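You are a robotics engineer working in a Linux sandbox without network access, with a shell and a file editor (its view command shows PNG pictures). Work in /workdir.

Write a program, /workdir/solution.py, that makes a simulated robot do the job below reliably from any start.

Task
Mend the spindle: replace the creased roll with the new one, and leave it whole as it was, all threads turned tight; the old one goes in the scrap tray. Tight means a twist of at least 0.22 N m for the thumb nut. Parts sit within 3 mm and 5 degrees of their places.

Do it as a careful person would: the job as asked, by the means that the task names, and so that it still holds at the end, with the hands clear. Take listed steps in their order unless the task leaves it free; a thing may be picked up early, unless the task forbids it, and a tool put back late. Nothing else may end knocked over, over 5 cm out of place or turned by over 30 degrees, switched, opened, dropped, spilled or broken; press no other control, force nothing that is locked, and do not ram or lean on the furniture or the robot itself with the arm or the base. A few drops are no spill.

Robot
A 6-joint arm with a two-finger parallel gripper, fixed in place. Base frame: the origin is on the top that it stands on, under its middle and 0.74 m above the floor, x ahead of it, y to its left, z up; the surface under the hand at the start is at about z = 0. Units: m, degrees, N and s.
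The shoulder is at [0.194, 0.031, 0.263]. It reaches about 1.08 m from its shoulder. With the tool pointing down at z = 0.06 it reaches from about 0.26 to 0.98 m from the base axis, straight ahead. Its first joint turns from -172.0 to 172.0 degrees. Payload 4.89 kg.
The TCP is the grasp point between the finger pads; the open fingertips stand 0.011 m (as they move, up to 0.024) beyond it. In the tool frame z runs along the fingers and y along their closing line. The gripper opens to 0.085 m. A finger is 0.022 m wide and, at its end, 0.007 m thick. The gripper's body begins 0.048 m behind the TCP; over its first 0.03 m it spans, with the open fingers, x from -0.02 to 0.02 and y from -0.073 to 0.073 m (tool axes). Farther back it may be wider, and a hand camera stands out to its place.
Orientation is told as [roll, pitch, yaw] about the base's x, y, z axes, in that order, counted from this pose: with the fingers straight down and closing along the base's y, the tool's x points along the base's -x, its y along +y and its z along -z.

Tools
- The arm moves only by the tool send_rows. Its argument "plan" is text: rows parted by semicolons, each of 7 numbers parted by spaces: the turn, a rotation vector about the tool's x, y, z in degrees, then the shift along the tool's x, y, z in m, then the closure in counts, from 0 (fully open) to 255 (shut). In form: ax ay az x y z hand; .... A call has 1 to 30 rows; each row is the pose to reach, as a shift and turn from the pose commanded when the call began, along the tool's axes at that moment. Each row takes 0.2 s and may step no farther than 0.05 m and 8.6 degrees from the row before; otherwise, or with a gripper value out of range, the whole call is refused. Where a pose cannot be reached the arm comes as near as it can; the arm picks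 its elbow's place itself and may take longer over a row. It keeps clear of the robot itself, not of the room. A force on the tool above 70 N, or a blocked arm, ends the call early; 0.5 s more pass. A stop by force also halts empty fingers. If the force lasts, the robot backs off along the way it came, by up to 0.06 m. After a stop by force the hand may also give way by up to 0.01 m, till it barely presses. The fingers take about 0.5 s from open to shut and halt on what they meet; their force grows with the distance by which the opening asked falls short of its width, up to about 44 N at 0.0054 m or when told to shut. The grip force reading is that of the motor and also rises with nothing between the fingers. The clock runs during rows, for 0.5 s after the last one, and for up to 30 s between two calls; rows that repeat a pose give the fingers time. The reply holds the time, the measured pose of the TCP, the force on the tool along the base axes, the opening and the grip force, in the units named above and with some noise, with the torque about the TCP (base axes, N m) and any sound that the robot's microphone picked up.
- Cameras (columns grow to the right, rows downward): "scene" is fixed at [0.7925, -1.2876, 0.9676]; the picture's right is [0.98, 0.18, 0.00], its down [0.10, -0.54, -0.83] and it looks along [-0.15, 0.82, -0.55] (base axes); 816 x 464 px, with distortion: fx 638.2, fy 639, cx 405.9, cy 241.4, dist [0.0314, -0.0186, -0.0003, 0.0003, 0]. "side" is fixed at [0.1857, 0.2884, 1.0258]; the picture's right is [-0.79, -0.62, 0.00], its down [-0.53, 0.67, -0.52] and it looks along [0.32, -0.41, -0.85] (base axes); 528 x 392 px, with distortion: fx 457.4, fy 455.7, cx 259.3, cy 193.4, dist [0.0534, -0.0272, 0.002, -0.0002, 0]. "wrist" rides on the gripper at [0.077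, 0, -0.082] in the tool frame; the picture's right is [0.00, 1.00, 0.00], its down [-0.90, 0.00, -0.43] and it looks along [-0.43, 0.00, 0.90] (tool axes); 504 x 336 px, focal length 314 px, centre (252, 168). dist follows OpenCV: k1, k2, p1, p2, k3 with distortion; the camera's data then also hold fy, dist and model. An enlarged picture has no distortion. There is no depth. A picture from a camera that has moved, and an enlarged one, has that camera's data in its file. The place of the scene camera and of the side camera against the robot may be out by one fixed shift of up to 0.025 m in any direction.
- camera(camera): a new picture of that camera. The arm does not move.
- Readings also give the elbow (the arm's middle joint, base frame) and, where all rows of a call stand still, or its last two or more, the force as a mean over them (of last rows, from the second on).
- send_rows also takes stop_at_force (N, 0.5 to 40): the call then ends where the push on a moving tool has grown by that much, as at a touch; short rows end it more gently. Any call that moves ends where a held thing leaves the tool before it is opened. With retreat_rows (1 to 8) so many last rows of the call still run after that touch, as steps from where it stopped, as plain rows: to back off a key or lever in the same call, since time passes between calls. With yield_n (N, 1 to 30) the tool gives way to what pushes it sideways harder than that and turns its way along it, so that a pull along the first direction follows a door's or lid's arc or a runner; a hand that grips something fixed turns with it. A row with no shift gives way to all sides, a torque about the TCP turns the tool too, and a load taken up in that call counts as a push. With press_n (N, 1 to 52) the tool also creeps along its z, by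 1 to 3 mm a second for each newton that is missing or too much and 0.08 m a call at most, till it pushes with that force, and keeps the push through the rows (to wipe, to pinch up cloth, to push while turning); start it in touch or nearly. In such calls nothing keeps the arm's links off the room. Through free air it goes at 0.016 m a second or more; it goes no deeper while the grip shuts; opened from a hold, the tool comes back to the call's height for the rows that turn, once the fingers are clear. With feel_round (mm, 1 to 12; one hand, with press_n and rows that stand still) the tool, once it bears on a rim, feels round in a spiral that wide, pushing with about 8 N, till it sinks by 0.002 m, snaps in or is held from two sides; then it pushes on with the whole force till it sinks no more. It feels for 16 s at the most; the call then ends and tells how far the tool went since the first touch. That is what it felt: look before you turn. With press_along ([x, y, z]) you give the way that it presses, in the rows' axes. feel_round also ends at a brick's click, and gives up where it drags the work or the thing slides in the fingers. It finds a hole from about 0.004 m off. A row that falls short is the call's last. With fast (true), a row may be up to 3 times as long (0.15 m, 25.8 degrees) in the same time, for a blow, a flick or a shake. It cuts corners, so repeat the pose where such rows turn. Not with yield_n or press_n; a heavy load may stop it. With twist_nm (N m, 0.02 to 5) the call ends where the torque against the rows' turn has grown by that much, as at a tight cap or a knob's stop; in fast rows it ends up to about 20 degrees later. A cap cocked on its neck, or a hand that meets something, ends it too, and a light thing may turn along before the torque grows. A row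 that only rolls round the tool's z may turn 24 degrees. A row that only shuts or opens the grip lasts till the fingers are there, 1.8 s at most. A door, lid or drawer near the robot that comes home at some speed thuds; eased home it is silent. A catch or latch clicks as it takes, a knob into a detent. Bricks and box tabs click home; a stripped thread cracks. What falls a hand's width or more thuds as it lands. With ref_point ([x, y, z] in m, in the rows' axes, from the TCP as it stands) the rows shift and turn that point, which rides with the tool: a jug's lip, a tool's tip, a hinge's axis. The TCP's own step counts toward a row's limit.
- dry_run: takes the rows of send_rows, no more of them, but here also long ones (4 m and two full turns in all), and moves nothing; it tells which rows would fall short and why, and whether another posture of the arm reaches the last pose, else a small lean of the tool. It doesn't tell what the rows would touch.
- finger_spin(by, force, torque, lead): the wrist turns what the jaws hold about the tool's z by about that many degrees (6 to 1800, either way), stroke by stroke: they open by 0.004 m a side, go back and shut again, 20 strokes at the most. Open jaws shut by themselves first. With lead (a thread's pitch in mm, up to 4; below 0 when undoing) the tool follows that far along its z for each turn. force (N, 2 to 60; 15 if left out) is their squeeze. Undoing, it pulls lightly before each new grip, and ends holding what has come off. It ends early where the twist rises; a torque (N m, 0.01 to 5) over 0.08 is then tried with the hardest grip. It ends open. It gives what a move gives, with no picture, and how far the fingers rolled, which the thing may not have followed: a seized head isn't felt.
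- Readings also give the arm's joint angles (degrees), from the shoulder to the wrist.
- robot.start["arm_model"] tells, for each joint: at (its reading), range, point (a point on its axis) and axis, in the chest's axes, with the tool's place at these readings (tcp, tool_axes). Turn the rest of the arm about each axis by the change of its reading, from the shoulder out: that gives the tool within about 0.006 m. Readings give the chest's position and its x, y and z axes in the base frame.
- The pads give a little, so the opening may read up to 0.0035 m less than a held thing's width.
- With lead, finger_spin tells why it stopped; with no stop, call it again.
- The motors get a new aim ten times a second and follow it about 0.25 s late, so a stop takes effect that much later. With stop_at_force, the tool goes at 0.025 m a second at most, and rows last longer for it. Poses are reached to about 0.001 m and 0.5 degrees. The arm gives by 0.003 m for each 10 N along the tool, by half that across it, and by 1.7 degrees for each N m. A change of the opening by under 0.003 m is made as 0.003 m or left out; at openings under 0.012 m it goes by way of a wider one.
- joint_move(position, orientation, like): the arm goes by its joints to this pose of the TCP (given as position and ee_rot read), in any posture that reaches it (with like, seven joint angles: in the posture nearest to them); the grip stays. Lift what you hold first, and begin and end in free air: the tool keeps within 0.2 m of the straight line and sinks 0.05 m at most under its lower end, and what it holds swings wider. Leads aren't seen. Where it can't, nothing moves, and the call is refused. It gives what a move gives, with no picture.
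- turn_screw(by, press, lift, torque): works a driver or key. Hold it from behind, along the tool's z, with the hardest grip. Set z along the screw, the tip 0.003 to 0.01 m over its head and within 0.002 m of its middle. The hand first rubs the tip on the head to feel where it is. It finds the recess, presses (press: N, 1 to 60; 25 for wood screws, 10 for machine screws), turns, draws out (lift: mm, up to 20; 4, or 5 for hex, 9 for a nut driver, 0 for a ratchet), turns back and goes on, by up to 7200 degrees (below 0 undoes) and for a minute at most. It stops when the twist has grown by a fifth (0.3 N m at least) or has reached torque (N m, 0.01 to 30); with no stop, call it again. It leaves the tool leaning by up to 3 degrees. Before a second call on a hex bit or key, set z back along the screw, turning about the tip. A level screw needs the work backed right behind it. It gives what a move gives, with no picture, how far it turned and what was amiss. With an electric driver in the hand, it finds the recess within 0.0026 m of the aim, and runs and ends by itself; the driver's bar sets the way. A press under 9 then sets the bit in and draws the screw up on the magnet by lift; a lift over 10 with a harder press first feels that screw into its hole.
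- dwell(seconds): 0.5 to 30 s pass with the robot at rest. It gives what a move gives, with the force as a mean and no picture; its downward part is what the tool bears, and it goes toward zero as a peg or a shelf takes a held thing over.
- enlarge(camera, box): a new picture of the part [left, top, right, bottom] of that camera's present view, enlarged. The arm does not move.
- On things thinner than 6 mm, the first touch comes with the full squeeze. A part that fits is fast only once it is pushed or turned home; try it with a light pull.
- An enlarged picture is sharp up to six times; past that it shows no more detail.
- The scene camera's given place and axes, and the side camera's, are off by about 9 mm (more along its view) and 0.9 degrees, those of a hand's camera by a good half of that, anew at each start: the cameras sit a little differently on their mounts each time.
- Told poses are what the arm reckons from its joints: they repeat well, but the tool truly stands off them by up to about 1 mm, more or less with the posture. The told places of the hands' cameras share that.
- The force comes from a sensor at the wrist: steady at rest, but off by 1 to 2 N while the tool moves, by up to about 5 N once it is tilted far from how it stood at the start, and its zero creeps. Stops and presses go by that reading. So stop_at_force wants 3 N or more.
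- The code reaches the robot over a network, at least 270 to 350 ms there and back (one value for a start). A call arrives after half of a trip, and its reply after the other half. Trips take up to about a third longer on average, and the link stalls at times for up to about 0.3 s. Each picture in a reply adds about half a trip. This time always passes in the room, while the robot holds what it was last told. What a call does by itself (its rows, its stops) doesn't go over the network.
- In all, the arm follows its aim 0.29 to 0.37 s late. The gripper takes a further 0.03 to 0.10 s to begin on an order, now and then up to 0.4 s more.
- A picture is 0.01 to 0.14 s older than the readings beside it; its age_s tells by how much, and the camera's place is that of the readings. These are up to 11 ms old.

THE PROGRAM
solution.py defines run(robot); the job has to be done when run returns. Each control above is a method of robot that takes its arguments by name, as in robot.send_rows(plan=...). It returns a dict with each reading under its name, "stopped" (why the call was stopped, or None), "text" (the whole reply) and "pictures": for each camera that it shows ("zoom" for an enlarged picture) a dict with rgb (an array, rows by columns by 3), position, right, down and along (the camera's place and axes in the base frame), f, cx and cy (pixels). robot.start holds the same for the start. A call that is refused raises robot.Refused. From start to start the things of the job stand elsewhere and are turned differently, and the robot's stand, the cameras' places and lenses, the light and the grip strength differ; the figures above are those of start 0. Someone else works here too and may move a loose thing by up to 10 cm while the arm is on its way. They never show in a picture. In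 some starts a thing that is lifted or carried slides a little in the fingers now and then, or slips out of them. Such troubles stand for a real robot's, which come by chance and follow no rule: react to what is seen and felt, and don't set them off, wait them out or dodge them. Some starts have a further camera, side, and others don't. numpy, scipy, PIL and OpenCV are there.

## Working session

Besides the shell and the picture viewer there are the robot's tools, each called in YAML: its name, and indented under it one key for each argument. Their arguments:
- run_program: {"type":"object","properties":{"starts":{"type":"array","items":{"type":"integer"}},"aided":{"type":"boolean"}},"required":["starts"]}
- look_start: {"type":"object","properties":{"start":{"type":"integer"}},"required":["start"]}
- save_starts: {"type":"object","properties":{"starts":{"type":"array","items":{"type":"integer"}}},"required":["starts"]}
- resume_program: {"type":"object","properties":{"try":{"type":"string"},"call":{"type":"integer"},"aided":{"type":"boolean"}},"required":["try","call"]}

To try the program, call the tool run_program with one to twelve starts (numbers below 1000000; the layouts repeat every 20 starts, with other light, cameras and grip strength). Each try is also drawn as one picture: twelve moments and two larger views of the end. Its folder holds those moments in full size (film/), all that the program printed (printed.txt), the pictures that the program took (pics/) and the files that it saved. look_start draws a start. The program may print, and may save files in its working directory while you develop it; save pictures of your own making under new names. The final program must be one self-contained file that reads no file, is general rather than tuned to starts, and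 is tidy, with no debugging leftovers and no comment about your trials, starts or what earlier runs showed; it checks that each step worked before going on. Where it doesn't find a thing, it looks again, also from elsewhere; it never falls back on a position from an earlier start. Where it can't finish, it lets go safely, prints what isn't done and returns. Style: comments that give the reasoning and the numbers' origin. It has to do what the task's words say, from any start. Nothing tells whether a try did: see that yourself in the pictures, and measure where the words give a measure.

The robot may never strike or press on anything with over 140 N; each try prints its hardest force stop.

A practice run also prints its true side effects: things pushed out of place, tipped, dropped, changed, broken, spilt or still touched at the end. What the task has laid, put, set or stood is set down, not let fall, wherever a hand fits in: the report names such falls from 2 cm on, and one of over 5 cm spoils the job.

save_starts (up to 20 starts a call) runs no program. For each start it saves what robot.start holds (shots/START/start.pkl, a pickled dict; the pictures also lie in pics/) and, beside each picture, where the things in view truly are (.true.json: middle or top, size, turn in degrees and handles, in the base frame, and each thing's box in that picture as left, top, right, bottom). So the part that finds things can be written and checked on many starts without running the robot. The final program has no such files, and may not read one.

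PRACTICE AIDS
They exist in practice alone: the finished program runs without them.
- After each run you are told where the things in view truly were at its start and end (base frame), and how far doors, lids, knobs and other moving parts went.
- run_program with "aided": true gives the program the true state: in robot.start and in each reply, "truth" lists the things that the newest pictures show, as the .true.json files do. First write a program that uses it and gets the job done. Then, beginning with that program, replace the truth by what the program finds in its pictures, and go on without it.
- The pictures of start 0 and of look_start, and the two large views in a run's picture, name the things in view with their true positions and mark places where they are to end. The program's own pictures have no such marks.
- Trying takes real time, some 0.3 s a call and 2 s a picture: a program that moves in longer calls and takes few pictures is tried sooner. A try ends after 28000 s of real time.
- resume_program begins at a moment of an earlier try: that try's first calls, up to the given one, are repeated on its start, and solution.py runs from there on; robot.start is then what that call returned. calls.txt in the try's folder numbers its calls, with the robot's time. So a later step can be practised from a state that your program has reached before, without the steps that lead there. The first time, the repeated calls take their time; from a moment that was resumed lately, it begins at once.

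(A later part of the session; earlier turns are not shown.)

```bash
cd /workdir && sed -n 420,900p solution.py
```

```text
    The picture is redrawn as the part's face would look from straight above. The score is the
    share of the face's rims that have an edge along them, times the share of right colours.
    """
    middle = foot + UP * shape.face
    cell = max(view.pixel_size(middle), shape.radius / 40, half / 350)
    grid = level_grid(middle, half + shape.radius + 0.02, cell)
    pixels = view.project(grid)
    seen = cv2.erode((sample(view.seen, pixels) > 0.99).astype(np.float32), np.ones((3, 3)))
    local = level_grid(np.zeros(3), shape.radius + 0.022, cell)
    radius, angle = np.hypot(local[..., 0], local[..., 1]), np.arctan2(local[..., 1], local[..., 0])

    score = np.ones_like(seen)
    for band in shape.bands:
        ring = (radius >= band.inner - cell / 4) & (radius <= band.outer + cell / 4)
        share, visible = mean_over(ring, sample(view.colours[band.colour], pixels), seen)
        score *= (share if band.wanted else 1 - share) * (visible > 0.55)

    rims = [rim.radius for rim in shape.rims if rim.top == shape.face]
    if rims:
        blur = 0.6 * cell / view.pixel_size(middle)
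        flat = sample(cv2.GaussianBlur(view.rgb, (0, 0), blur), pixels)
        gx, gy = (cv2.Sobel(flat, -1, dx, 1 - dx) / 8 for dx in (1, 0))
        # Doubled edge angles ignore which side is brighter; 3 grey levels a cell are grain.
        strength = (gx * gx + gy * gy).sum(axis=2) + 3 * 3.0 ** 2
        rings = sum(np.exp(-((radius - r) / cell) ** 2) / r for r in rims)
        along = 0
        for field, wave in (((gx * gx - gy * gy).sum(axis=2), np.cos(2 * angle)),
                            ((2 * gx * gy).sum(axis=2), np.sin(2 * angle))):
            along = along + (2 / np.pi) * mean_over(rings * wave, field / strength, seen)[0]
        score *= np.clip(along, 0, 1)
    return [(value, place - UP * shape.face) for value, place in peaks(score, grid, least)
            if np.abs(place - middle).max() <= half]


def spot_lump(view, shape, foot, half):
    """Like spot, for a part that may lie anyhow: something of its size with wood all round."""
    size = shape.size
    bands = [Band(0, shape.radius, "wood", False), Band(size, size + 0.015, "wood", True)]
    if shape is ROLL:       # the tray is of a like size
        bands.append(Band(0, shape.radius, "grey", False))
    return spot(view, replace(shape, radius=size, face=shape.radius, rims=(), bands=bands),
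                foot, half)


def spot_tray(view, place, half, least=0.5):
    """Where the tray may be: (score, middle, yaw), best first. It is a grey square on wood."""
    cell = 0.004
    grid = level_grid(at(place, TRAY_RIM / 2), half + 0.16, cell)
    pixels = view.project(grid)
    seen = (sample(view.seen, pixels) > 0.99).astype(np.float32)
    grey, wood = (sample(view.colours[name], pixels) for name in ("grey", "wood"))
    local = level_grid(np.zeros(3), 0.17, cell)
    yaws = np.arange(0.0, 90.0, 6.0)
    scores = []
    for yaw in yaws:
        out = np.maximum(np.abs(local @ turned(yaw, [1, 0, 0])),
                         np.abs(local @ turned(yaw, [0, 1, 0])))
        # Only the outer part of the floor counts: a roll may stand in the middle.
        inside, visible = mean_over((out < TRAY_HALF) & (out > 0.045), grey, seen)
        around, part = mean_over((out > TRAY_HALF) & (out < TRAY_HALF + 0.03), wood, seen)
        # The floor is grey too, but a straight table edge gives it wood on one side or two only.
        scores.append(inside * around * (visible > 0.5) * (around * part > 0.55))
    best = np.max(scores, axis=0)
    turn = np.dstack([grid[..., :2], yaws[np.argmax(scores, axis=0)]])
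    # The robot's own stand is a grey square too, so nothing near the base counts.
    return [(value, at(found, TRAY_FLOOR), found[2]) for value, found in peaks(best, turn, least)
            if apart(found, place) <= half and apart(found, (0, 0)) > 0.35]


@dataclass
class Body:
    """A part's pose: its foot, and its axes as columns."""
    shape: Shape
    foot: np.ndarray
    axes: np.ndarray

    def shifted(self, change, frame):
        """After a shift and a turn (rad) about its face's middle, both along `frame`."""
        axes = Rotation.from_rotvec(frame @ change[3:]).as_matrix() @ self.axes
        face = self.foot + self.shape.face * self.axes[:, 2] + frame @ change[:3]
        return Body(self.shape, face - self.shape.face * axes[:, 2], axes)

    @property
    def tilt(self):
        return float(np.degrees(np.arccos(np.clip(self.axes[2, 2], -1, 1))))

    @property
    def middle(self):
        return self.foot + self.shape.height / 2 * self.axes[:, 2]

    def outline(self, eye):
        """Points of its outline as seen from `eye`, and their directions, in its own axes.

        A rim is outline where just one of its wall and its end faces the eye; the wall is where
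        it turns away from the eye.
        """
        angle = np.linspace(0, 2 * np.pi, 90, endpoint=False)
        eye = self.axes.T @ (eye - self.foot)
        points, directions = [], []
        for rim in self.shape.solid if self.tilt > FALLEN else self.shape.rims:
            radius = rim.radius + rim.lobes * np.cos(6 * angle)
            ring = np.column_stack([radius * np.cos(angle), radius * np.sin(angle), 0 * angle])
            along = np.roll(ring, -1, axis=0) - np.roll(ring, 1, axis=0)
            facing = ((eye - ring) * np.cross(along, UP)).sum(axis=1) > 0
            for z, end_facing in ((rim.top, eye[2] > rim.top), (rim.bottom, eye[2] < rim.bottom)):
                points.append(ring[facing != end_facing] + z * UP)
                directions.append(along[facing != end_facing])
            if self.tilt > FALLEN:
                for z in np.arange(rim.bottom, rim.top, rim.radius / 15)[1:]:
                    points.append(ring[facing != np.roll(facing, 1)] + z * UP)
                    directions.append(np.tile(0.01 * UP, (len(points[-1]), 1)))
        return np.vstack(points), np.vstack(directions)

    def seen_from(self, origin, axes):
        """The same pose in another frame."""
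        return Body(self.shape, axes.T @ (self.foot - origin), axes.T @ self.axes)

    def place(self, points):
        return self.foot + points @ self.axes.T


def upright(shape, foot, spin=0.0):
    return Body(shape, np.array(foot, float),
                Rotation.from_euler("z", spin, degrees=True).as_matrix())


def find_edges(view, image, body, reach):
    """For each rim point, the strongest edge within `reach` (m) across the rim.

    Returns the points that have one, the edges' pixels and normals, and the count of points seen.
    """
    points, directions = body.outline(view.eye)
    pixels = view.project(body.place(points))
    along = view.project(body.place(points + 0.01 * directions)) - pixels
    normals = along[:, ::-1] * [1, -1] / np.linalg.norm(along, axis=1, keepdims=True)
    span = max(1.5, reach / view.pixel_size(body.foot + UP * body.shape.face))
    steps = np.arange(-span - 1, span + 1.01, 0.5)
    lines = pixels[:, None] + normals[:, None] * steps[:, None]
    profiles = np.atleast_3d(sample(image, lines))
    slope = np.linalg.norm(profiles[:, 2:] - profiles[:, :-2], axis=2)
    best = slope[:, 1:-1].argmax(axis=1) + 1
    before, peak, after = (slope[np.arange(len(best)), best + k] for k in (-1, 0, 1))
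    bend = np.minimum(before + after - 2 * peak, -1e-6)
    offset = steps[best + 1] + 0.25 * (before - after) / bend       # a parabola's summit
    seen = sample(view.seen, lines).min(axis=1) > 0.99
    good = seen & (peak >= before) & (peak >= after) & (peak > 3)
    return points[good], (pixels + normals * offset[:, None])[good], normals[good], seen.sum()


Fit = namedtuple("Fit", "bodies mount support")
LEVEL = np.array([0.02, 0.02, 0, 0, 0, 0.3])    # slack of a part that stands at a known height
ON_ROD = np.array([0.0003, 0.0003, 0.01, 0, 0, 0.3])    # and of one at some height on the rod
LYING = np.array([0.02, 0.02, 0.0003, 0.02, 0.02, 0.3])
MOUNT_SLACK = np.repeat([0.01, 0.015], 3)       # twice the wrist camera's stated error
SHIFTS = np.arange(-2, 3) * 0.004    # places to begin a fit from; each finds edges within 2 mm
CHANCE = 0.12                        # the best of many fits gains up to 0.07 of support by chance


def fit(views, bodies, slack, reaches, frame=np.eye(3), mount=None):
    """Moves the bodies until their rims lie on the pictures' edges.

    `slack` is how far each may plausibly shift and turn along `frame` (0 holds it). With `mount`,
    the camera's mounting is fitted too. `support` is the share of the seen rim points that end
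    within 0.35 mm or 0.7 px of an edge.
    """
    images = [cv2.GaussianBlur(view.rgb, (0, 0), float(np.clip(view.picture["f"] / 600, 0.8, 1.6)))
              for view in views]
    slack = np.concatenate([MOUNT_SLACK * (mount is not None), np.tile(slack, len(bodies))])
    values = np.zeros_like(slack)
    if mount is not None:
        values[:6] = mount
    free = np.flatnonzero(slack)

    def posed(values):
        if mount is not None:
            for view in views:
                view.remount(values[:6])
        return [body.shifted(change, frame)
                for body, change in zip(bodies, values[6:].reshape(-1, 6))]

    def misses(values):
        moved = posed(values)
        return np.concatenate([
            ((view.project(moved[k].place(points)) - pixels) * normals).sum(axis=1) / sigma
            for view, k, sigma, points, pixels, normals, _ in edges])

    for reach in reaches:
        edges = []
        for k, body in enumerate(posed(values)):
            for view, image in zip(views, images):
                sigma = max(0.7, 0.00035 / view.pixel_size(body.foot + UP * body.shape.face))
                edges.append((view, k, sigma, *find_edges(view, image, body, reach)))
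        for _ in range(3):     # Gauss-Newton, with Cauchy weights against hidden and false edges
            miss = misses(values)
            weight = 1 / (1 + (miss / max(0.6, reach / 0.002)) ** 2)
            slopes = np.column_stack([(misses(values + 1e-3 * slack * axis) - miss) / 1e-3
                                      for axis in np.eye(len(slack))[free]])
            step = np.linalg.solve(slopes.T @ (weight[:, None] * slopes) + np.eye(len(free)),
                                   -slopes.T @ (weight * miss) - values[free] / slack[free])
            values[free] += step * slack[free]
    support = (np.abs(misses(values)) < 1).sum() / max(30, sum(edge[-1] for edge in edges))
    return Fit(posed(values), values[:6], float(support))


def measure(view, shape, foot, slack=LEVEL):
    """The exact pose of an upright part that was spotted at `foot`, and its support.

    Dark things behind the nut shift its spot by several mm, so a poor fit is begun anew from a
    grid of places, along the axes that `slack` leaves free.
    """
    spins = (0, 20, 40) if shape is NUT else (0,)     # its lobes repeat every 60 degrees
    slack = slack * [1, 1, 1, 1, 1, shape is NUT]
    reaches = (0.0015, 0.001, 0.001) if shape is ROLL else (0.003, 0.002, 0.001, 0.001)

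    def best_of(feet):
        return max((fit([view], [upright(shape, start, spin)], slack, reaches)
                    for start, spin in product(feet, spins)), key=lambda result: result.support)
    best = best_of([foot])
    if best.support < 0.8:
        shifts = product(*(SHIFTS if free else [0] for free in slack[:3] > SHIFTS[-1]))
        other = best_of([foot + shift for shift in shifts])
        if other.support > best.support + CHANCE:
            best = other
    return best.bodies[0], best.support


def measure_fallen(view, shape, place):
    """The best of the other ways in which a part may rest near a place, and its support.

    Highlights and shadows mislead a long reach, so each round starts where the last one ended,
    and also tries its best pose from a grid of places round that.
    """
    spins = (0, 20, 40) if shape is NUT else (0,)
    fits = []

    def best_of(bodies, reach):
        fits.extend(fit([view], [body], LYING, (reach, reach, 0.002, 0.001)) for body in bodies)
        return max(fits, key=lambda result: result.support)

    for reach in 0.002 + shape.radius * np.array([0.3, 0.1, 0.03]):
        starts = []
        for (tilt, height), heading, spin in product(shape.falls, range(0, 360, 20), spins):
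            axes = Rotation.from_euler("zyz", [spin, tilt, heading], degrees=True).as_matrix()
            starts.append(Body(shape, at(place, height) - shape.height / 2 * axes[:, 2], axes))
        body = best_of(starts, reach).bodies[0]
        feet = level_grid(body.foot, 0.7 * shape.radius, 0.3 * shape.radius).reshape(-1, 3)
        best = best_of([replace(body, foot=foot) for foot in feet], 0.002 + 0.1 * shape.radius)
        place = best.bodies[0].middle
    return best.bodies[0], best.support


def fit_spindle(views, place):
    """Fits the whole spindle's flange and nut and the camera's mounting to views from all sides.

    A first guess makes the middles that were spotted in the single views agree; the rims then
    refine it. None if the views do not show a spindle.
    """
    marks = []
    for view in views:
        for shape in (FLANGE, NUT):
            for _, foot in spot(view, shape, at(place, shape.seat), 0.035, least=0.15)[:1]:
                marks.append((view, shape.seat + shape.face, view.project(foot + UP * shape.face)))

    def misses(values):
        for view in views:
            view.remount(values[:6])
        return np.concatenate([values[:6] / MOUNT_SLACK] + [
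            (view.project(at(values[6:], z)) - pixel) / 2 for view, z, pixel in marks])
    rough = least_squares(misses, np.r_[np.zeros(6), place[:2]], loss="soft_l1", x_scale=0.01).x
    flange = fit(views, [upright(FLANGE, at(rough[6:], FLANGE.seat))], LEVEL * [1, 1, 0, 0, 0, 0],
                 (0.004, 0.003, 0.002, 0.0015), mount=rough[:6])
    nut, _ = measure(views[-1], NUT, at(flange.bodies[0].foot, NUT.seat))
    exact = fit(views, [flange.bodies[0], nut], LEVEL, (0.002, 0.0015, 0.001, 0.001),
                mount=flange.mount)
    return exact if exact.support > 0.4 else None


# ---------------------------------------------------------------------------------------------
# The job
# ---------------------------------------------------------------------------------------------

# Balls (x, y, z, radius in the tool's axes) that wrap the hand above its fingers: knuckles, body,
# wrist and camera.
HAND = np.array([(0, 0.05, -0.055, 0.027), (0, -0.05, -0.055, 0.027), (0, 0, -0.09, 0.05),
                 (0, 0, -0.15, 0.075), (0, 0, -0.22, 0.06),
                 (0.085, 0.02, -0.095, 0.032), (0.085, -0.02, -0.095, 0.032)])
WRIST_RADIUS = 0.07  # its housing touches what is 0.067 m under its axis
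GAP = 0.009          # between each pad and a part that the fingers come down around
SEATED = 0.002       # a touch this near to the expected height is the seat
SAG = 0.022          # air left under a carried part, which may slide down in the fingers
OPEN = 0.65          # a part lies in the open if more than this share round it is bare wood
TRIES = 8            # for each step that can be tried again
MAP_HALF, MAP_CELL = 0.75, 0.01
NEARBY = 0.16        # a view is searched this far round its place: things are moved by up to 0.1 m


@dataclass
class Thing:
    name: str
    shape: Shape
    foot: np.ndarray = None     # where it was last seen or put
    twist: float = 0.0          # how far the hand has turned it since the start


class Job:
    def __init__(self, robot):
        self.robot = robot
        self.arm = Arm(robot)
        self.mount = np.zeros(6)    # the wrist camera's mounting error
        self.wood = None            # the table's colour in that camera
        self.axis = None            # of the spindle, on the table
        self.tray = None
        self.tray_yaw = 0.0
        self.bare = None            # maps: distance to anything that is not bare table,
        self.room = None            # and to anything that is not one of the job's things
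        self.fence = None           # the corners of the area from which the hand may look
        self.nut = Thing("thumb nut", NUT)
        self.sleeve = Thing("brake sleeve", SLEEVE)
        self.flange = Thing("upper flange", FLANGE)
        self.old = Thing("creased roll", ROLL)
        self.new = Thing("new roll", ROLL)
        self.things = [self.nut, self.sleeve, self.flange, self.old, self.new]
        self.blocked = []           # (place, radius, top) where something was in the way
        self.torque = 0.0           # the last twist read at the nut
        self.held = None
        self.hold = None            # the held part's pose in the tool's axes
        self.steps = [              # still to do: the thing, how it is taken, put and checked
            ("take off the thumb nut", self.nut, self.take_nut, self.park, self.parked),
            ("take off the brake sleeve", self.sleeve, self.pick, self.park, self.parked),
            ("take off the upper flange", self.flange, self.pick, self.park, self.parked),
            ("scrap the creased roll", self.old, self.take_old, self.scrap, self.scrapped),
            ("put on the new roll", self.new, self.pick, self.stack, self.seated),
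            ("put on the upper flange", self.flange, self.pick, self.stack, self.seated),
            ("put on the brake sleeve", self.sleeve, self.pick, self.stack, self.seated),
            ("screw the thumb nut tight", self.nut, self.take_nut, self.screw_on, self.fastened)]

    # --- looking ---

    def look(self, box=None):
        """A picture of the wrist camera, or an enlarged part of its view."""
        if box is None:
            picture = self.robot.camera(camera="wrist")["pictures"]["wrist"]
        else:
            picture = self.robot.enlarge(camera="wrist", box=box)["pictures"]["zoom"]
        view = View(picture, self.wood, self.mount)
        view.hide_fingers(self.arm)
        return view

    def close_up(self, view, shape, foot, margin=0.011):
        """The part of a fresh view that shows a part, enlarged if that gains anything."""
        middle = foot + UP * shape.face
        half = (shape.size + margin) / view.pixel_size(middle)
        size = np.array(view.rgb.shape[1::-1])
        if 3 * half > size[1]:
            return view
        middle = np.clip(view.project(middle), half, size - half)
        return self.look([int(v) for v in (*(middle - half), *(middle + half))])

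    def look_down_on(self, place, z):
        """A view from the height z with the place near the picture's middle, over the fingers."""
        yaw = bearing(place)
        back = min(0.25 * z - 0.04, apart(place, (0, 0)) - 0.33)
        position = at(place, z) - turned(yaw, [back, 0, 0])
        position[:2] *= min(1.0, 0.8 / apart(position, (0, 0)))     # stay well within reach
        while (self.fence is not None
               and cv2.pointPolygonTest(self.fence, position[:2], True) < -MAP_CELL):
            position[:2] += MAP_CELL * unit(self.fence.mean(axis=0) - position[:2])
        self.arm.travel(position, yaw)
        return self.look()

    def find_spindle(self):
        """Finds the upper flange roughly, then exactly. Returns the views taken."""
        for place in self.spindle_guesses():
            view = self.look_down_on(place, 0.42)
            found = spot(view, FLANGE, at(place, FLANGE.seat), 0.09, least=0.15)
            if found:
                self.wood = wood_colour(view.picture)
                views = self.calibrate(found[0][1])
                if views:
                    return [view] + views
        raise Unfinished("the spindle was not found")

    def spindle_guesses(self):
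        """Places to try: from the fixed cameras, then from a sweep with the wrist camera."""
        anywhere = at((0, 0), FLANGE.seat), 0.95, 0.2
        for picture in self.robot.start["pictures"].values():
            for _, place in spot(View(picture), FLANGE, *anywhere)[:2]:
                yield place
        ahead = bearing(self.arm.position)
        for turn in (0, 35, -35, 70, -70):
            if abs(ahead + turn) <= 90:
                self.arm.travel(turned(ahead + turn, [0.4, 0, 0.48]), ahead + turn, over=0.42)
                scene = self.robot.camera(camera="scene")["pictures"]["scene"]
                for view in (self.look(), View(scene)):
                    for _, place in spot(view, FLANGE, *anywhere)[:2]:
                        yield place

    def calibrate(self, place):
        """Fits the spindle's axis and the wrist camera's mounting together.

        The told camera is some 5 mm off, and the bores leave 0.5 mm. Seen from three sides and
        two heights, flange and nut fit one place only with the right mounting.
        """
        views = []
        for turn, ahead, left, z in ((-100, -0.05, 0.06, 0.36), (-100, 0, 0, 0.27),
                                     (100, -0.05, -0.06, 0.36), (100, 0, 0, 0.27),
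                                     (0, 0.025, 0, 0.27), (0, 0, 0, 0.27)):
            yaw = bearing(place) + turn
            self.arm.travel(at(place, z) + turned(yaw, [ahead, left, 0]), yaw, over=0.27)
            views.append(self.look())
        exact = fit_spindle(views, place)
        if exact is None:
            return None
        self.mount = exact.mount
        self.axis = at(exact.bodies[1].foot, 0.0)   # the nut is true to the rod; the rest has play
        for thing in (self.nut, self.sleeve, self.flange, self.old):
            thing.foot = at(self.axis, thing.shape.seat)
        return views

    def survey(self, views):
        """Looks over the table for the new roll, the tray and bare places."""
        for view in views:
            view.remount(self.mount)
        for reach, turn in ((0.36, -25), (0.62, -22), (0.66, 8)):      # all close by the spindle
            yaw = bearing(self.axis) + turn
            self.arm.travel(turned(yaw, [reach, 0, 0.42]), yaw)
            views.append(self.look())
        self.map_table(views)
        rolls, trays = [], []
        further = (view for _, view in self.search(self.axis))
        for count, view in enumerate(chain(views, further), 1):
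            rolls += self.sightings(view, self.new, self.axis, 0.6)
            trays += spot_tray(view, self.axis, 0.65)
            if rolls and trays and count >= len(views):
                break
        else:
            raise Unfinished(f"the {'scrap tray' if rolls else 'new roll'} was not found")
        self.new.foot = max(rolls, key=lambda hit: hit[0])[1]
        _, self.tray, self.tray_yaw = max(trays, key=lambda hit: hit[0])
        self.map_table(views)

    def map_table(self, views):
        """A spot is bare if any view shows wood there. What is neither bare nor one of the job's
        things (leaflet, robot stand, floor) is taken to be as tall as the leaflet."""
        grid = level_grid(self.axis, MAP_HALF, MAP_CELL)
        bare = np.zeros(grid.shape[:2], bool)
        for view in views:
            bare |= sample(view.colours["wood"] * view.seen, view.project(grid)) > 0.6
        known = bare.copy()
        for place, radius, _ in self.obstacles():
            known |= np.linalg.norm(grid[..., :2] - place[:2], axis=2) < radius + 0.04

        def distances(free):
            free = cv2.medianBlur(free.astype(np.uint8), 3)
            return cv2.distanceTransform(free, cv2.DIST_L2, 5) * MAP_CELL
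        # Wood that does not adjoin the spindle is a print or other furniture.
        _, patches = cv2.connectedComponents(np.uint8(distances(known) > 0))
        table = patches == patches[len(grid) // 2, len(grid) // 2]
        self.bare, self.room = distances(bare & table), distances(known & table)
        # A wall may stand just beyond the table, and the hand is 0.075 m in radius.
        inner = np.vstack([grid[self.room > 0.1], self.axis, np.zeros(3)])
        self.fence = cv2.convexHull(np.float32(inner[:, :2]))[:, 0]

    def on_map(self, chart, points):
        cells = (points[None, :, :2] - self.axis[:2]) / MAP_CELL + (len(chart) - 1) / 2
        return sample(chart, cells)[0]

    def obstacles(self, but=None):
        """(place, radius, top) of upright cylinders around the job's things."""
        found = [(self.axis, PLATE_RADIUS, 0.012), (self.axis, FLANGE.radius, 0.06),
                 (self.axis, ROD_RADIUS, ROD_TOP)]
        if self.tray is not None:
            found.append((self.tray, 1.35 * TRAY_HALF, TRAY_RIM))
        return found + [(thing.foot, thing.shape.radius, thing.foot[2] + thing.shape.height)
                        for thing in self.things
                        if thing.foot is not None and thing is not but and thing is not self.held]

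    def on_spindle(self, thing):
        return apart(thing.foot, self.axis) < 0.035 and thing.foot[2] > 0
```

```bash
cd /workdir && sed -n 900,1436p solution.py
```

```text
    def sightings(self, view, thing, place, half=NEARBY, finder=spot):
        """Where a view may show the thing on the table near a place: (score, foot), best first.
        The spindle and the other things are ruled out, for flanges and rolls look alike."""
        shape = thing.shape
        taken = [(self.axis, FLANGE.radius + 0.02)] + [
            (other.foot, other.shape.radius) for other in self.things
            if other is not thing and other.foot is not None]
        return [(score, foot) for score, foot in finder(view, shape, at(place, 0.0), half)
                if all(apart(foot, other) > size + shape.radius - 0.02 for other, size in taken)]

    def candidates(self, view, thing, place):
        """The likeliest feet of a thing, upright or fallen. It has to be on the mapped table or
        amid wood, and a mere lump counts only where the table was bare at first."""
        for finder, chart in ((spot, self.room), (spot_lump, self.bare)):
            feet = [foot for _, foot in self.sightings(view, thing, place, finder=finder)
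                    if self.on_map(chart, foot[None])[0] > 0
                    or view.wood_round(foot, thing.shape.size + 0.004) > OPEN]
            yield from feet[:3]

    def search(self, place):
        """(place, view of it), then the same for the table ever farther round, on demand."""
        yield place, self.look_down_on(place, TRAVEL_Z)
        others = level_grid(place, 2 * MAP_HALF, NEARBY).reshape(-1, 3)
        others = others[self.on_map(self.room, others) > 0]
        for other in sorted(others, key=lambda other: apart(other, place)):
            yield other, self.look_down_on(other, 0.36)

    def recognise(self, view, thing, foot):
        """The pose of a thing that a fresh view has spotted; None if it is something else."""
        shape = thing.shape
        body, support = measure(self.close_up(view, shape, foot), shape, foot)
        if support < 0.7 and shape.falls and not self.on_spindle(thing):
            fallen, more = measure_fallen(self.close_up(view, shape, foot, 0.028), shape, foot)
            # Among so many poses some fit by chance: a corner of the base plate gives half an
            # outline. So a part that does not lie in the open has to show more than that.
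            in_the_open = view.wood_round(fallen.middle, shape.size + 0.004) > OPEN
            if more > max(support, 0.45 if in_the_open else 0.6):
                return fallen
        return body if support > shape.least else None

    def confirm(self, thing, body):
        """A part's pose from a second place; None if it is not there. Prints on the leaflet
        resemble the parts, but they are over the table, so they seem to move."""
        place = at(body.middle, 0.0)
        view = self.look_down_on(place + turned(bearing(place), [0, 0.05, 0]), TRAVEL_Z)
        again = self.recognise(view, thing, place)
        return again if again is not None and apart(again.middle, place) < 0.008 else None

    def find(self, thing):
        """The pose of a thing on the table. The search starts where it last was."""
        thing.foot = at(thing.foot, 0.0)
        for place, view in self.search(thing.foot):
            body = next(filter(None, (self.recognise(view, thing, foot)
                                      for foot in self.candidates(view, thing, place))), None)
            if body is not None and (body.tilt > FALLEN or apart(body.foot, thing.foot) > 0.02):
                body = self.confirm(thing, body)
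            if body is not None:
                thing.foot = at(body.middle, 0.0)
                return body
        raise Unfinished(f"the {thing.name} was not found on the table")

    def find_tray(self):
        for place, view in self.search(self.tray):
            found = spot_tray(view, place, 0.2)
            if found:
                _, self.tray, self.tray_yaw = found[0]
                return
        raise Unfinished("the scrap tray was not found")

    def sight(self, thing):
        """The pose of a thing under the hand; None if it is not where it was expected."""
        view = self.look()
        found = spot(view, thing.shape, thing.foot, 0.012, least=0.2)
        return self.recognise(view, thing, found[0][1]) if found else None

    # --- handling ---

    def air(self, thing, middles, radii):
        """The gaps between balls (columns) and what stands round a thing (rows)."""
        gaps = []
        for place, radius, top in self.obstacles(but=thing):
            beside = np.linalg.norm(middles[:, :2] - place[:2], axis=1) - radius
            gaps.append(np.hypot(*np.maximum([beside, middles[:, 2] - top], 0)) - radii)
        return np.array(gaps)

    def crowding(self, thing, position, yaw, lean):
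        """0 if hand and wrist have 4 cm of air all round at a pose, 1 for each ball that touches.

        The force sensor feels nothing above the hand, so a wrist that would touch is ruled out.
        """
        axes = hand_axes(yaw, lean)
        finger = thing.shape.width / 2 + GAP + 0.004
        hand = np.vstack([HAND] + [(0, side * y, z, radius) for side in (-1, 1) for y, z, radius
                                   in ((finger, 0.012, 0.012), (finger + 0.006, -0.015, 0.017))])
        wrist = self.arm.wrist(position, axes)
        middles = np.vstack([wrist, position + hand[:, :3] @ axes.T])
        radii = np.r_[[WRIST_RADIUS] * len(wrist), hand[:, 3]]
        gaps = self.air(thing, middles, radii)
        if gaps[:, :len(wrist)].min() < 0 or wrist[:, 2].min() < WRIST_RADIUS:
            return np.inf
        # What the map does not know is mostly mere floor, so it never counts as more than a touch.
        unknown = np.maximum(self.on_map(self.room, middles), middles[:, 2] - LEAFLET_TOP) - radii
        gaps = np.vstack([gaps, np.maximum(unknown, 0)])
        return float((np.maximum(0, 1 - gaps / 0.04) ** 3).sum())

    def roomiest(self, thing, poses, wanted):
        """Of poses (position, yaw, lean) within reach, the least crowded; among equals, the one
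        whose yaw is nearest to `wanted`. The last joint turns by 175 degrees either way from the
        arm's own bearing, of which 140 are used."""
        poses = [pose for pose in poses if abs(pose[1] - bearing(pose[0])) < 140]
        costs = [self.crowding(thing, *pose) + 0.002 * abs(pose[1] - wanted) for pose in poses]
        for k in np.argsort(costs):
            position, yaw, lean = poses[k]
            if np.isfinite(costs[k]) and all(self.arm.reaches(at(position, z), yaw, lean)
                                             for z in (position[2], TRAVEL_Z + 0.05)):
                return poses[k]
        raise Unfinished(f"the arm has no room at a place of the {thing.name}")

    def pose_for(self, thing, foot, yaw):
        """(position, yaw, lean) of a hand that holds the thing upright at `foot`."""
        if thing is not self.held:
            return foot + turned(yaw, thing.shape.grip), yaw, thing.shape.lean
        x, _, z = self.hold.axes[:, 2]
        lean = float(np.degrees(np.arctan2(-x, -z)))
        return foot - hand_axes(yaw, lean) @ self.hold.foot, yaw, lean

    def best_yaw(self, thing, foot, wanted):
        """The yaw at which to hold a part that stands at `foot`."""
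        wanted = nearest_angle(wanted, bearing(foot))
        poses = [self.pose_for(thing, foot, yaw) for yaw in wanted + np.arange(-300, 301, 10)]
        return self.roomiest(thing, poses, wanted)[1]

    def cramped(self, thing):
        """Whether the wrist over an upright hand would meet the rod, whatever the yaw."""
        pose = self.pose_for(thing, thing.foot, bearing(thing.foot))
        return thing.shape is not ROLL and np.isinf(self.crowding(thing, *pose))

    def pick(self, thing):
        """Grips a thing upright, and measures how it sits in the fingers."""
        shape, arm = thing.shape, self.arm
        for _ in range(TRIES):
            if not self.on_spindle(thing):
                body = self.find(thing)
                if body.tilt > FALLEN or self.cramped(thing):
                    self.fetch(thing, body)
                    continue
            yaw = self.best_yaw(thing, thing.foot, bearing(self.axis) + thing.twist)
            arm.open(shape.width + 2 * GAP)
            arm.travel(at(thing.foot + turned(yaw, shape.grip), TRAVEL_Z), yaw, shape.lean)
            # The last look is from close by: little time then passes before the grip, and only
            # from there does a nut on its head differ from one on its foot.
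            body = None if arm.feel(self.height_over(thing), 4) else self.sight(thing)
            if body is not None and body.tilt < FALLEN and self.grip(thing, body, yaw):
                return
            arm.feel(TRAVEL_Z, 10)
            if self.on_spindle(thing):
                self.locate(thing)
            elif body is not None and body.tilt > FALLEN:
                self.fetch(thing, body)
        raise Unfinished(f"the {thing.name} could not be gripped")

    def leaning_pose(self, thing, body, turn, view):
        """A pose in which to grip a part across its axis, so that a swing of the hand about the
        closing line then turns it by `turn` toward upright. The view has to show bare table
        where the fingers come down.

        The swing is between leans of -54 and 36 degrees, at which the wrist and the camera clear
        the table by about 0.02 m. With no swing, a lean of 20 degrees takes the wrist 0.08 m aside.
        """
        shape = thing.shape
        # Sleeve and roll may be stood on either end; what stands on an end is alike all round.
        step = 30 if not FALLEN < body.tilt < 135 else 360 if shape is NUT and turn else 180
        if shape is SLEEVE and not turn:    # as long as it is wide, it can be moved by its ends
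            step = min(step, 90)
        poses = []
        for top in bearing(body.axes[:, 2]) + np.arange(0, 360, step):
            beside = turned(top, [0, shape.width / 2 + GAP + 0.004, 0])
            if shape is not ROLL and min(view.share("wood", at(body.middle + side * beside, 0.0),
                                                    0.008) for side in (-1, 1)) < 0.5:
                continue
            ways = [(top, -max(0.6 * turn, 20)), (top + 180, max(0.4 * turn, 20))]
            for yaw, lean in ways if turn else ways + [(top, 0), (top + 180, 0)]:
                if shape is ROLL and lean > -45:      # a finger has to enter its core lengthwise
                    continue
                # Off the middle, toward the hand's side; upright, by enough to pass a tray's rim.
                aside = max(0.003 if lean else 0.006, shape.height / 2 - 0.017)
                tips = (body.middle + turned(top, [aside, 0, -0.005])
                        + turned(yaw, [0, shape.grip[1], 0]))
                tips[2] = max(tips[2], 0.003 + 0.011 * abs(np.sin(np.radians(lean))))
                axes = hand_axes(yaw, lean)
                position = tips - fingertip(shape.width) * axes[:, 2]
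                # The balls stand out about 0.01 m from the hand that they wrap.
                if self.air(thing, position + HAND[:, :3] @ axes.T, HAND[:, 3]).min() > -0.01:
                    poses.append((position, nearest_angle(yaw, bearing(tips)), lean))
        return self.roomiest(thing, poses, bearing(body.middle))

    def fetch(self, thing, body):
        """Takes a fallen or cramped part with a leaning hand and parks it in the open. Where
        there is room, a fallen one is turned toward upright, by a quarter turn at most."""
        shape, arm = thing.shape, self.arm
        view = self.look_down_on(body.middle, TRAVEL_Z)
        turn = min(body.tilt, 90.0) if body.tilt > FALLEN else 0.0
        try:
            goal, yaw, lean = self.leaning_pose(thing, body, turn, view)
        except Unfinished:
            turn = 0.0
            goal, yaw, lean = self.leaning_pose(thing, body, turn, view)
        before = goal - 0.05 * hand_axes(yaw, lean)[:, 2]
        arm.open(shape.width + 2 * GAP)
        arm.travel(at(before, TRAVEL_Z), yaw, lean)
        if not arm.feel_to(before, 4):
            if not arm.feel_to(goal, 4, step=0.004):
                arm.shut()
            if abs(arm.opening - shape.width) < 0.004:
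                axes = Rotation.from_euler("yz", [-np.sign(lean) * turn, yaw], degrees=True)
                foot = body.middle - axes.apply(UP * shape.height / 2)
                # It is carried as if the swing stood it up. If it does not, no fit is to count.
                model = shape if body.tilt - turn < FALLEN else replace(shape, least=1.0)
                self.hold = Body(model, foot, axes.as_matrix()).seen_from(arm.position, arm.axes)
                self.held, arm.held_width = thing, shape.width
            else:
                arm.open(shape.width + 2 * GAP)
            arm.feel_to(before, 10)       # away from whatever the part lay against
        if self.held is None:
            arm.feel(TRAVEL_Z, 10)
        else:
            self.park(thing)

    def height_over(self, thing):
        """A height of the TCP at which the fingers are clear of a thing, and of the rod."""
        z = thing.foot[2] + thing.shape.grip[2] + 0.06
        return max(z, ROD_TOP + 0.05) if self.on_spindle(thing) else z

    def grip(self, thing, body, yaw):
        """Goes down round a measured part and shuts; False if it is not then held as meant."""
        shape, arm = thing.shape, self.arm
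        thing.foot = body.foot
        goal = body.foot + turned(yaw, shape.grip)
        arm.settle(at(goal, arm.position[2]), yaw, shape.lean)
        if arm.feel(goal[2], 4, step=0.004):
            return False
        arm.settle(goal, yaw, shape.lean)
        arm.shut()
        self.hold = body.seen_from(arm.position, arm.axes)
        if (abs(arm.opening - shape.width) < 0.003 and self.check_hold()
                and apart(self.held_body().foot, body.foot) < 0.004):
            self.held, arm.held_width = thing, shape.width
            thing.twist -= arm.angles[2]
            return True
        arm.open(shape.width + 2 * GAP)
        return False

    def held_body(self):
        return Body(self.hold.shape, self.arm.position + self.arm.axes @ self.hold.foot,
                    self.arm.axes @ self.hold.axes)

    def check_hold(self):
        """Measures the held part anew; False if it is not seen in the fingers.

        Between the pads it can slide along the tool's x and z and swing about the closing line.
        """
        arm, body = self.arm, self.held_body()
        view = self.close_up(self.look(), body.shape, body.foot)
        slack = np.array([0.005, 0.001, 0.005, 0.015, 0.05, 0.3 * (body.shape is NUT)])
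        closing, axis = arm.axes[:, 1], body.axes[:, 2]
        frame = np.column_stack([np.cross(closing, axis), closing, axis])

        def tried(across, down, swing, reaches):
            start = body.shifted(np.array([across, 0, -down, 0, np.radians(swing), 0]), frame)
            result = fit([view], [start], slack, reaches, frame=arm.axes)
            found = result.bodies[0]
            # The camera is 25 mm over a held roll's face; edge on, rims fit any straight line.
            edge_on = (view.eye - found.foot) @ found.axes[:, 2] < found.shape.face + 0.015
            return result._replace(support=0.0) if edge_on else result
        best = tried(0, 0, 0, (0.002, 0.0015, 0.001, 0.001))
        if best.support < 0.8:
            # The pads reach about 0.02 m down a part, so it can slide that far and still be held;
            # 4 degrees of swing are 4 mm at a roll's rim.
            starts = product(SHIFTS, np.arange(-1, 6) * 0.004, range(-12, 13, 4))
            slid = max((tried(*start, np.repeat([0.002, 0.0015, 0.001], 2)) for start in starts),
                       key=lambda result: result.support)
            if slid.support > best.support + CHANCE:
                best = slid
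        seen = best.support > body.shape.least
        if seen:
            self.hold = best.bodies[0].seen_from(arm.position, arm.axes)
        return seen

    def carry(self, goal, yaw):
        """Brings the held part's foot to a point, and there trims it for how it now sits in the
        fingers. False if it is not seen in them.

        A small part that falls from high up may bounce off the table, so the way is made in one
        go, and the looking is done at its end, close over the table or the rod.
        """
        arm, thing, foot = self.arm, self.held, self.held_body().foot
        over = self.pose_for(thing, goal, yaw)[0][2] - goal[2]
        if apart(foot, self.axis) < 0.035 and foot[2] < ROD_TOP and arm.feel(ROD_TOP + over, 20):
            arm.feel(foot[2] + over, 5)     # it sticks on the rod, so it goes back to where it was
            raise Lost
        tall = self.on_map(self.room, np.linspace(foot, goal, 20)).min() < 0.1
        arm.travel(*self.pose_for(thing, goal, yaw),
                   over=over + SAG + (LEAFLET_TOP if tall else ROD_TOP))
        seen = self.check_hold()
        arm.settle(*self.pose_for(thing, goal, yaw))
        return seen

    def lower(self, z, slow_from):
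        """Lowers the held part until it touches; returns how far its foot then is over z."""
        arm = self.arm
        over = arm.position[2] - self.held_body().foot[2]
        if arm.position[2] < slow_from + over + 0.01 or not arm.feel(slow_from + over, 5):
            arm.feel(z - 0.006 + over, 5, step=0.002)
        if abs(self.held_body().foot[2] - z) > SEATED:
            self.check_hold()
        return self.held_body().foot[2] - z

    def let_go(self, z):
        """Opens the fingers round the part, which stands at the height z, and rises clear."""
        thing, arm = self.held, self.arm
        thing.foot = at(self.held_body().foot, z)
        thing.twist += arm.angles[2]
        self.held = None
        arm.open(thing.shape.width + 2 * GAP)
        arm.feel(self.height_over(thing), 8)

    def parking_place(self, thing):
        """A bare place near the spindle, with room for the hand and for the other parts."""
        places = level_grid(self.axis, 0.45, MAP_CELL).reshape(-1, 3)
        gap = self.on_map(self.bare, places)
        for place, radius, _ in self.obstacles(but=thing) + self.blocked:
            gap = np.minimum(gap, np.linalg.norm(places[:, :2] - place[:2], axis=1) - radius)
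        gap -= thing.shape.radius
        reach = np.linalg.norm(places, axis=1)
        merit = (np.minimum(gap, 0.1) + 0.5 * np.minimum(self.on_map(self.room, places), 0.2)
                 - 0.2 * np.linalg.norm(places - self.axis, axis=1))
        merit[(reach < 0.36) | (reach > 0.78) | (gap < 0.03)] = -np.inf
        best = [k for k in np.argsort(-merit)[:300] if np.isfinite(merit[k])]
        if not best:
            raise Unfinished(f"there is no bare place for the {thing.name}")
        costs = [0.05 * self.crowding(thing, *self.pose_for(thing, places[k], bearing(places[k])))
                 - merit[k] for k in best]
        return places[best[np.argmin(costs)]]

    def still_bare(self, place):
        """Whether the scene camera shows that nothing has come near a place since the start."""
        view = View(self.robot.camera(camera="scene")["pictures"]["scene"])
        view.seen = View(self.robot.start["pictures"]["scene"]).colours["wood"]
        return view.share("wood", place, 0.11) > 0.85

    def park(self, thing):
        """Sets the held part down on bare table. Where something may have been put in the way,
        it goes down by feel from over a roll's height; a place that proves taken is given up."""
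        for _ in range(TRIES):
            place = self.parking_place(thing)
            yaw = self.best_yaw(thing, place, bearing(self.axis))
            self.carry(at(place, SAG if self.still_bare(place) else SAG + ROLL.height), yaw)
            if self.lower(0.0, SAG) < 0.015:     # the lowest of the loose things is 0.021 high
                self.let_go(0.0)
                return
            self.blocked.append((place, 0.08, ROLL.height))
        raise Unfinished(f"no free place was found for the {thing.name}")

    def take_old(self, thing):
        """A held roll blocks the camera's view, so the tray is looked at first."""
        self.find_tray()
        self.pick(thing)

    def scrap(self, thing):
        """Stands the held roll in the tray. If it meets the rim, the tray has been moved, and
        the roll waits on the table while the tray is looked for."""
        yaw = self.best_yaw(thing, self.tray, bearing(self.tray))
        self.carry(at(self.tray, TRAY_RIM + SAG), yaw)
        if self.lower(TRAY_FLOOR, TRAY_RIM + SAG) < 0.015:
            self.let_go(TRAY_FLOOR)
        else:
            self.blocked.append((self.tray, 0.22, TRAY_RIM))
            self.park(thing)

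    def thread(self, thing, seat):
        """Lowers the held part over the rod to the height `seat`. If it will not go there, it is
        parked for a fresh grip, and False is returned.

        The 13 mm bores have 0.5 mm of play where the rod widens to 12 mm, less than the arm's
        error, so a part that catches there, or on a spigot, is felt round until it sinks.
        """
        arm = self.arm
        yaw = self.best_yaw(thing, at(self.axis, seat), -thing.twist)
        for _ in range(3):
            if not self.carry(at(self.axis, ROD_TOP + 0.008), yaw):
                break
            left = self.lower(seat, 0.055 if thing.shape is ROLL else ROD_TOP)
            for _ in range(3):
                if left < SEATED or apart(self.held_body().foot, self.axis) > 0.004:
                    break
                arm.stand(3, press_n=8, feel_round=3, press_along=(arm.axes.T @ -UP).tolist())
                left = self.lower(seat, ROD_TOP)
            if abs(left) < SEATED:
                return True
        self.park(thing)
        return False

    def stack(self, thing):
        if self.thread(thing, thing.shape.seat):
            self.let_go(thing.shape.seat)

    # --- the nut ---

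    def spin(self, until, **how):
        """Turns the nut until the robot reports `until`. A call makes about two of six turns."""
        self.arm.held_width = None
        for _ in range(6):
            if self.arm.note(self.robot.finger_spin(**how)):
                break
        if until not in (self.arm.state["stopped"] or ""):
            raise Lost

    def take_nut(self, nut):
        """Grips the nut and, if it is on the spindle, turns it off its thread."""
        self.pick(nut)
        if self.on_spindle(nut):
            self.spin("come off", by=-1080, force=40, lead=-PITCH_MM)
            self.arm.held_width = NUT.width

    def screw_on(self, nut):
        arm, self.torque = self.arm, 0.0
        if not self.thread(nut, NUT_START):
            return
        self.held, nut.foot = None, at(self.axis, NUT.seat)
        self.spin("twist", by=1080, force=20, lead=PITCH_MM, torque=TORQUE)
        # To make sure, it is turned on in small steps until the wrist reads the twist.
        zero = arm.state["ft_torque"][2]
        arm.shut()
        for _ in range(30):
            arm.send([(arm.position, tool_axes(arm.angles - [0, 0, 1]))] * 2)
            self.torque = arm.state["ft_torque"][2] - zero
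            if self.torque > (TIGHT + TORQUE) / 2:
                break
        arm.open(NUT.width + 2 * GAP)
        arm.feel(self.height_over(nut), 8)

    # --- checks ---

    def locate(self, thing):
        """Looks for a thing at every height on the rod, then on the table."""
        arm, shape, above = self.arm, thing.shape, ROD_TOP + 0.06
        heights = np.arange(shape.seat, min(shape.seat + 0.09, ROD_TOP + 0.002), 0.003)
        for turn in (0, 80, -80):       # each side has another background
            arm.travel(at(self.axis, above), bearing(self.axis) + turn, over=above)
            view = self.look()
            found = [hit for z in heights
                     for hit in spot(view, shape, at(self.axis, z), 0.005, least=0.2)]
            if found:
                foot = at(self.axis, max(found, key=lambda hit: hit[0])[1][2])
                body, support = measure(self.close_up(view, shape, foot), shape, foot, ON_ROD)
                if support > shape.least:
                    thing.foot = body.foot
                    return
        self.find(thing)

    def parked(self, thing):
        """Whether a thing is seen on the table."""
        return not self.on_spindle(thing) and bool(self.sight(thing) or self.find(thing))

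    def scrapped(self, thing):
        """Whether the roll is seen in the tray: standing, or else lying over its grey middle."""
        view = self.look_down_on(self.tray, TRAVEL_Z)
        if self.on_spindle(thing) or view.share("wood", self.tray, TRAY_HALF - 0.01) > 0.35:
            return False
        for _, thing.foot in self.sightings(view, thing, thing.foot)[:1]:
            return np.abs(turned(-self.tray_yaw, thing.foot - self.tray)).max() < TRAY_HALF
        return view.share("grey", self.tray, 0.045) < 0.5

    def seated(self, thing):
        """Whether a thing is seen at its place in the stack, within the task's 3 mm."""
        if self.on_spindle(thing):
            self.locate(thing)
        return np.linalg.norm(thing.foot - at(self.axis, thing.shape.seat)) < 0.0028

    def fastened(self, nut):
        return self.seated(nut) and self.torque > TIGHT

    # --- the steps ---

    def recover(self, thing):
        """After a part has left the fingers: rises clear and sees where it has come to rest."""
        arm = self.arm
        thing.foot = at(self.held_body().foot, 0.0)
        thing.twist += arm.angles[2]
        self.held = None
        arm.open(thing.shape.width + 2 * GAP)
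        arm.feel(max(TRAVEL_Z, arm.position[2]), 10)
        if apart(thing.foot, self.axis) < 0.08:
            self.locate(thing)

    def bring(self, thing, take, put, arrived):
        """Takes and puts a thing until it is seen to have arrived."""
        for _ in range(TRIES):
            try:
                take(thing)
                put(thing)
            except Lost:
                self.recover(thing)
            if arrived(thing):
                return
        raise Unfinished(f"the {thing.name} could not be brought to its place")

    def mend(self):
        self.survey(self.find_spindle())
        while self.steps:
            self.bring(*self.steps[0][1:])
            self.steps.pop(0)

    def withdraw(self):
        """Sets down what is still held, on the table if it can, and takes the hand away."""
        arm = self.arm
        if self.held is not None:
            with suppress(Unfinished, Lost, self.robot.Refused):
                self.park(self.held)
        if self.held is not None:
            arm.held_width = None
            arm.feel(arm.position[2] - self.held_body().foot[2], 5)
            arm.open(self.held.shape.width + 2 * GAP)
        arm.feel(max(0.38, arm.position[2]), 10)


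def run(robot):
    job = Job(robot)
    try:
        job.mend()
    except (Unfinished, robot.Refused) as trouble:
        print(f"Stopped: {trouble}. Not done: {'; '.join(step[0] for step in job.steps)}.")
    else:
        print(f"The spindle is mended; the thumb nut took {job.torque:.2f} N m.")
    with suppress(Unfinished, robot.Refused):
        job.withdraw()
```

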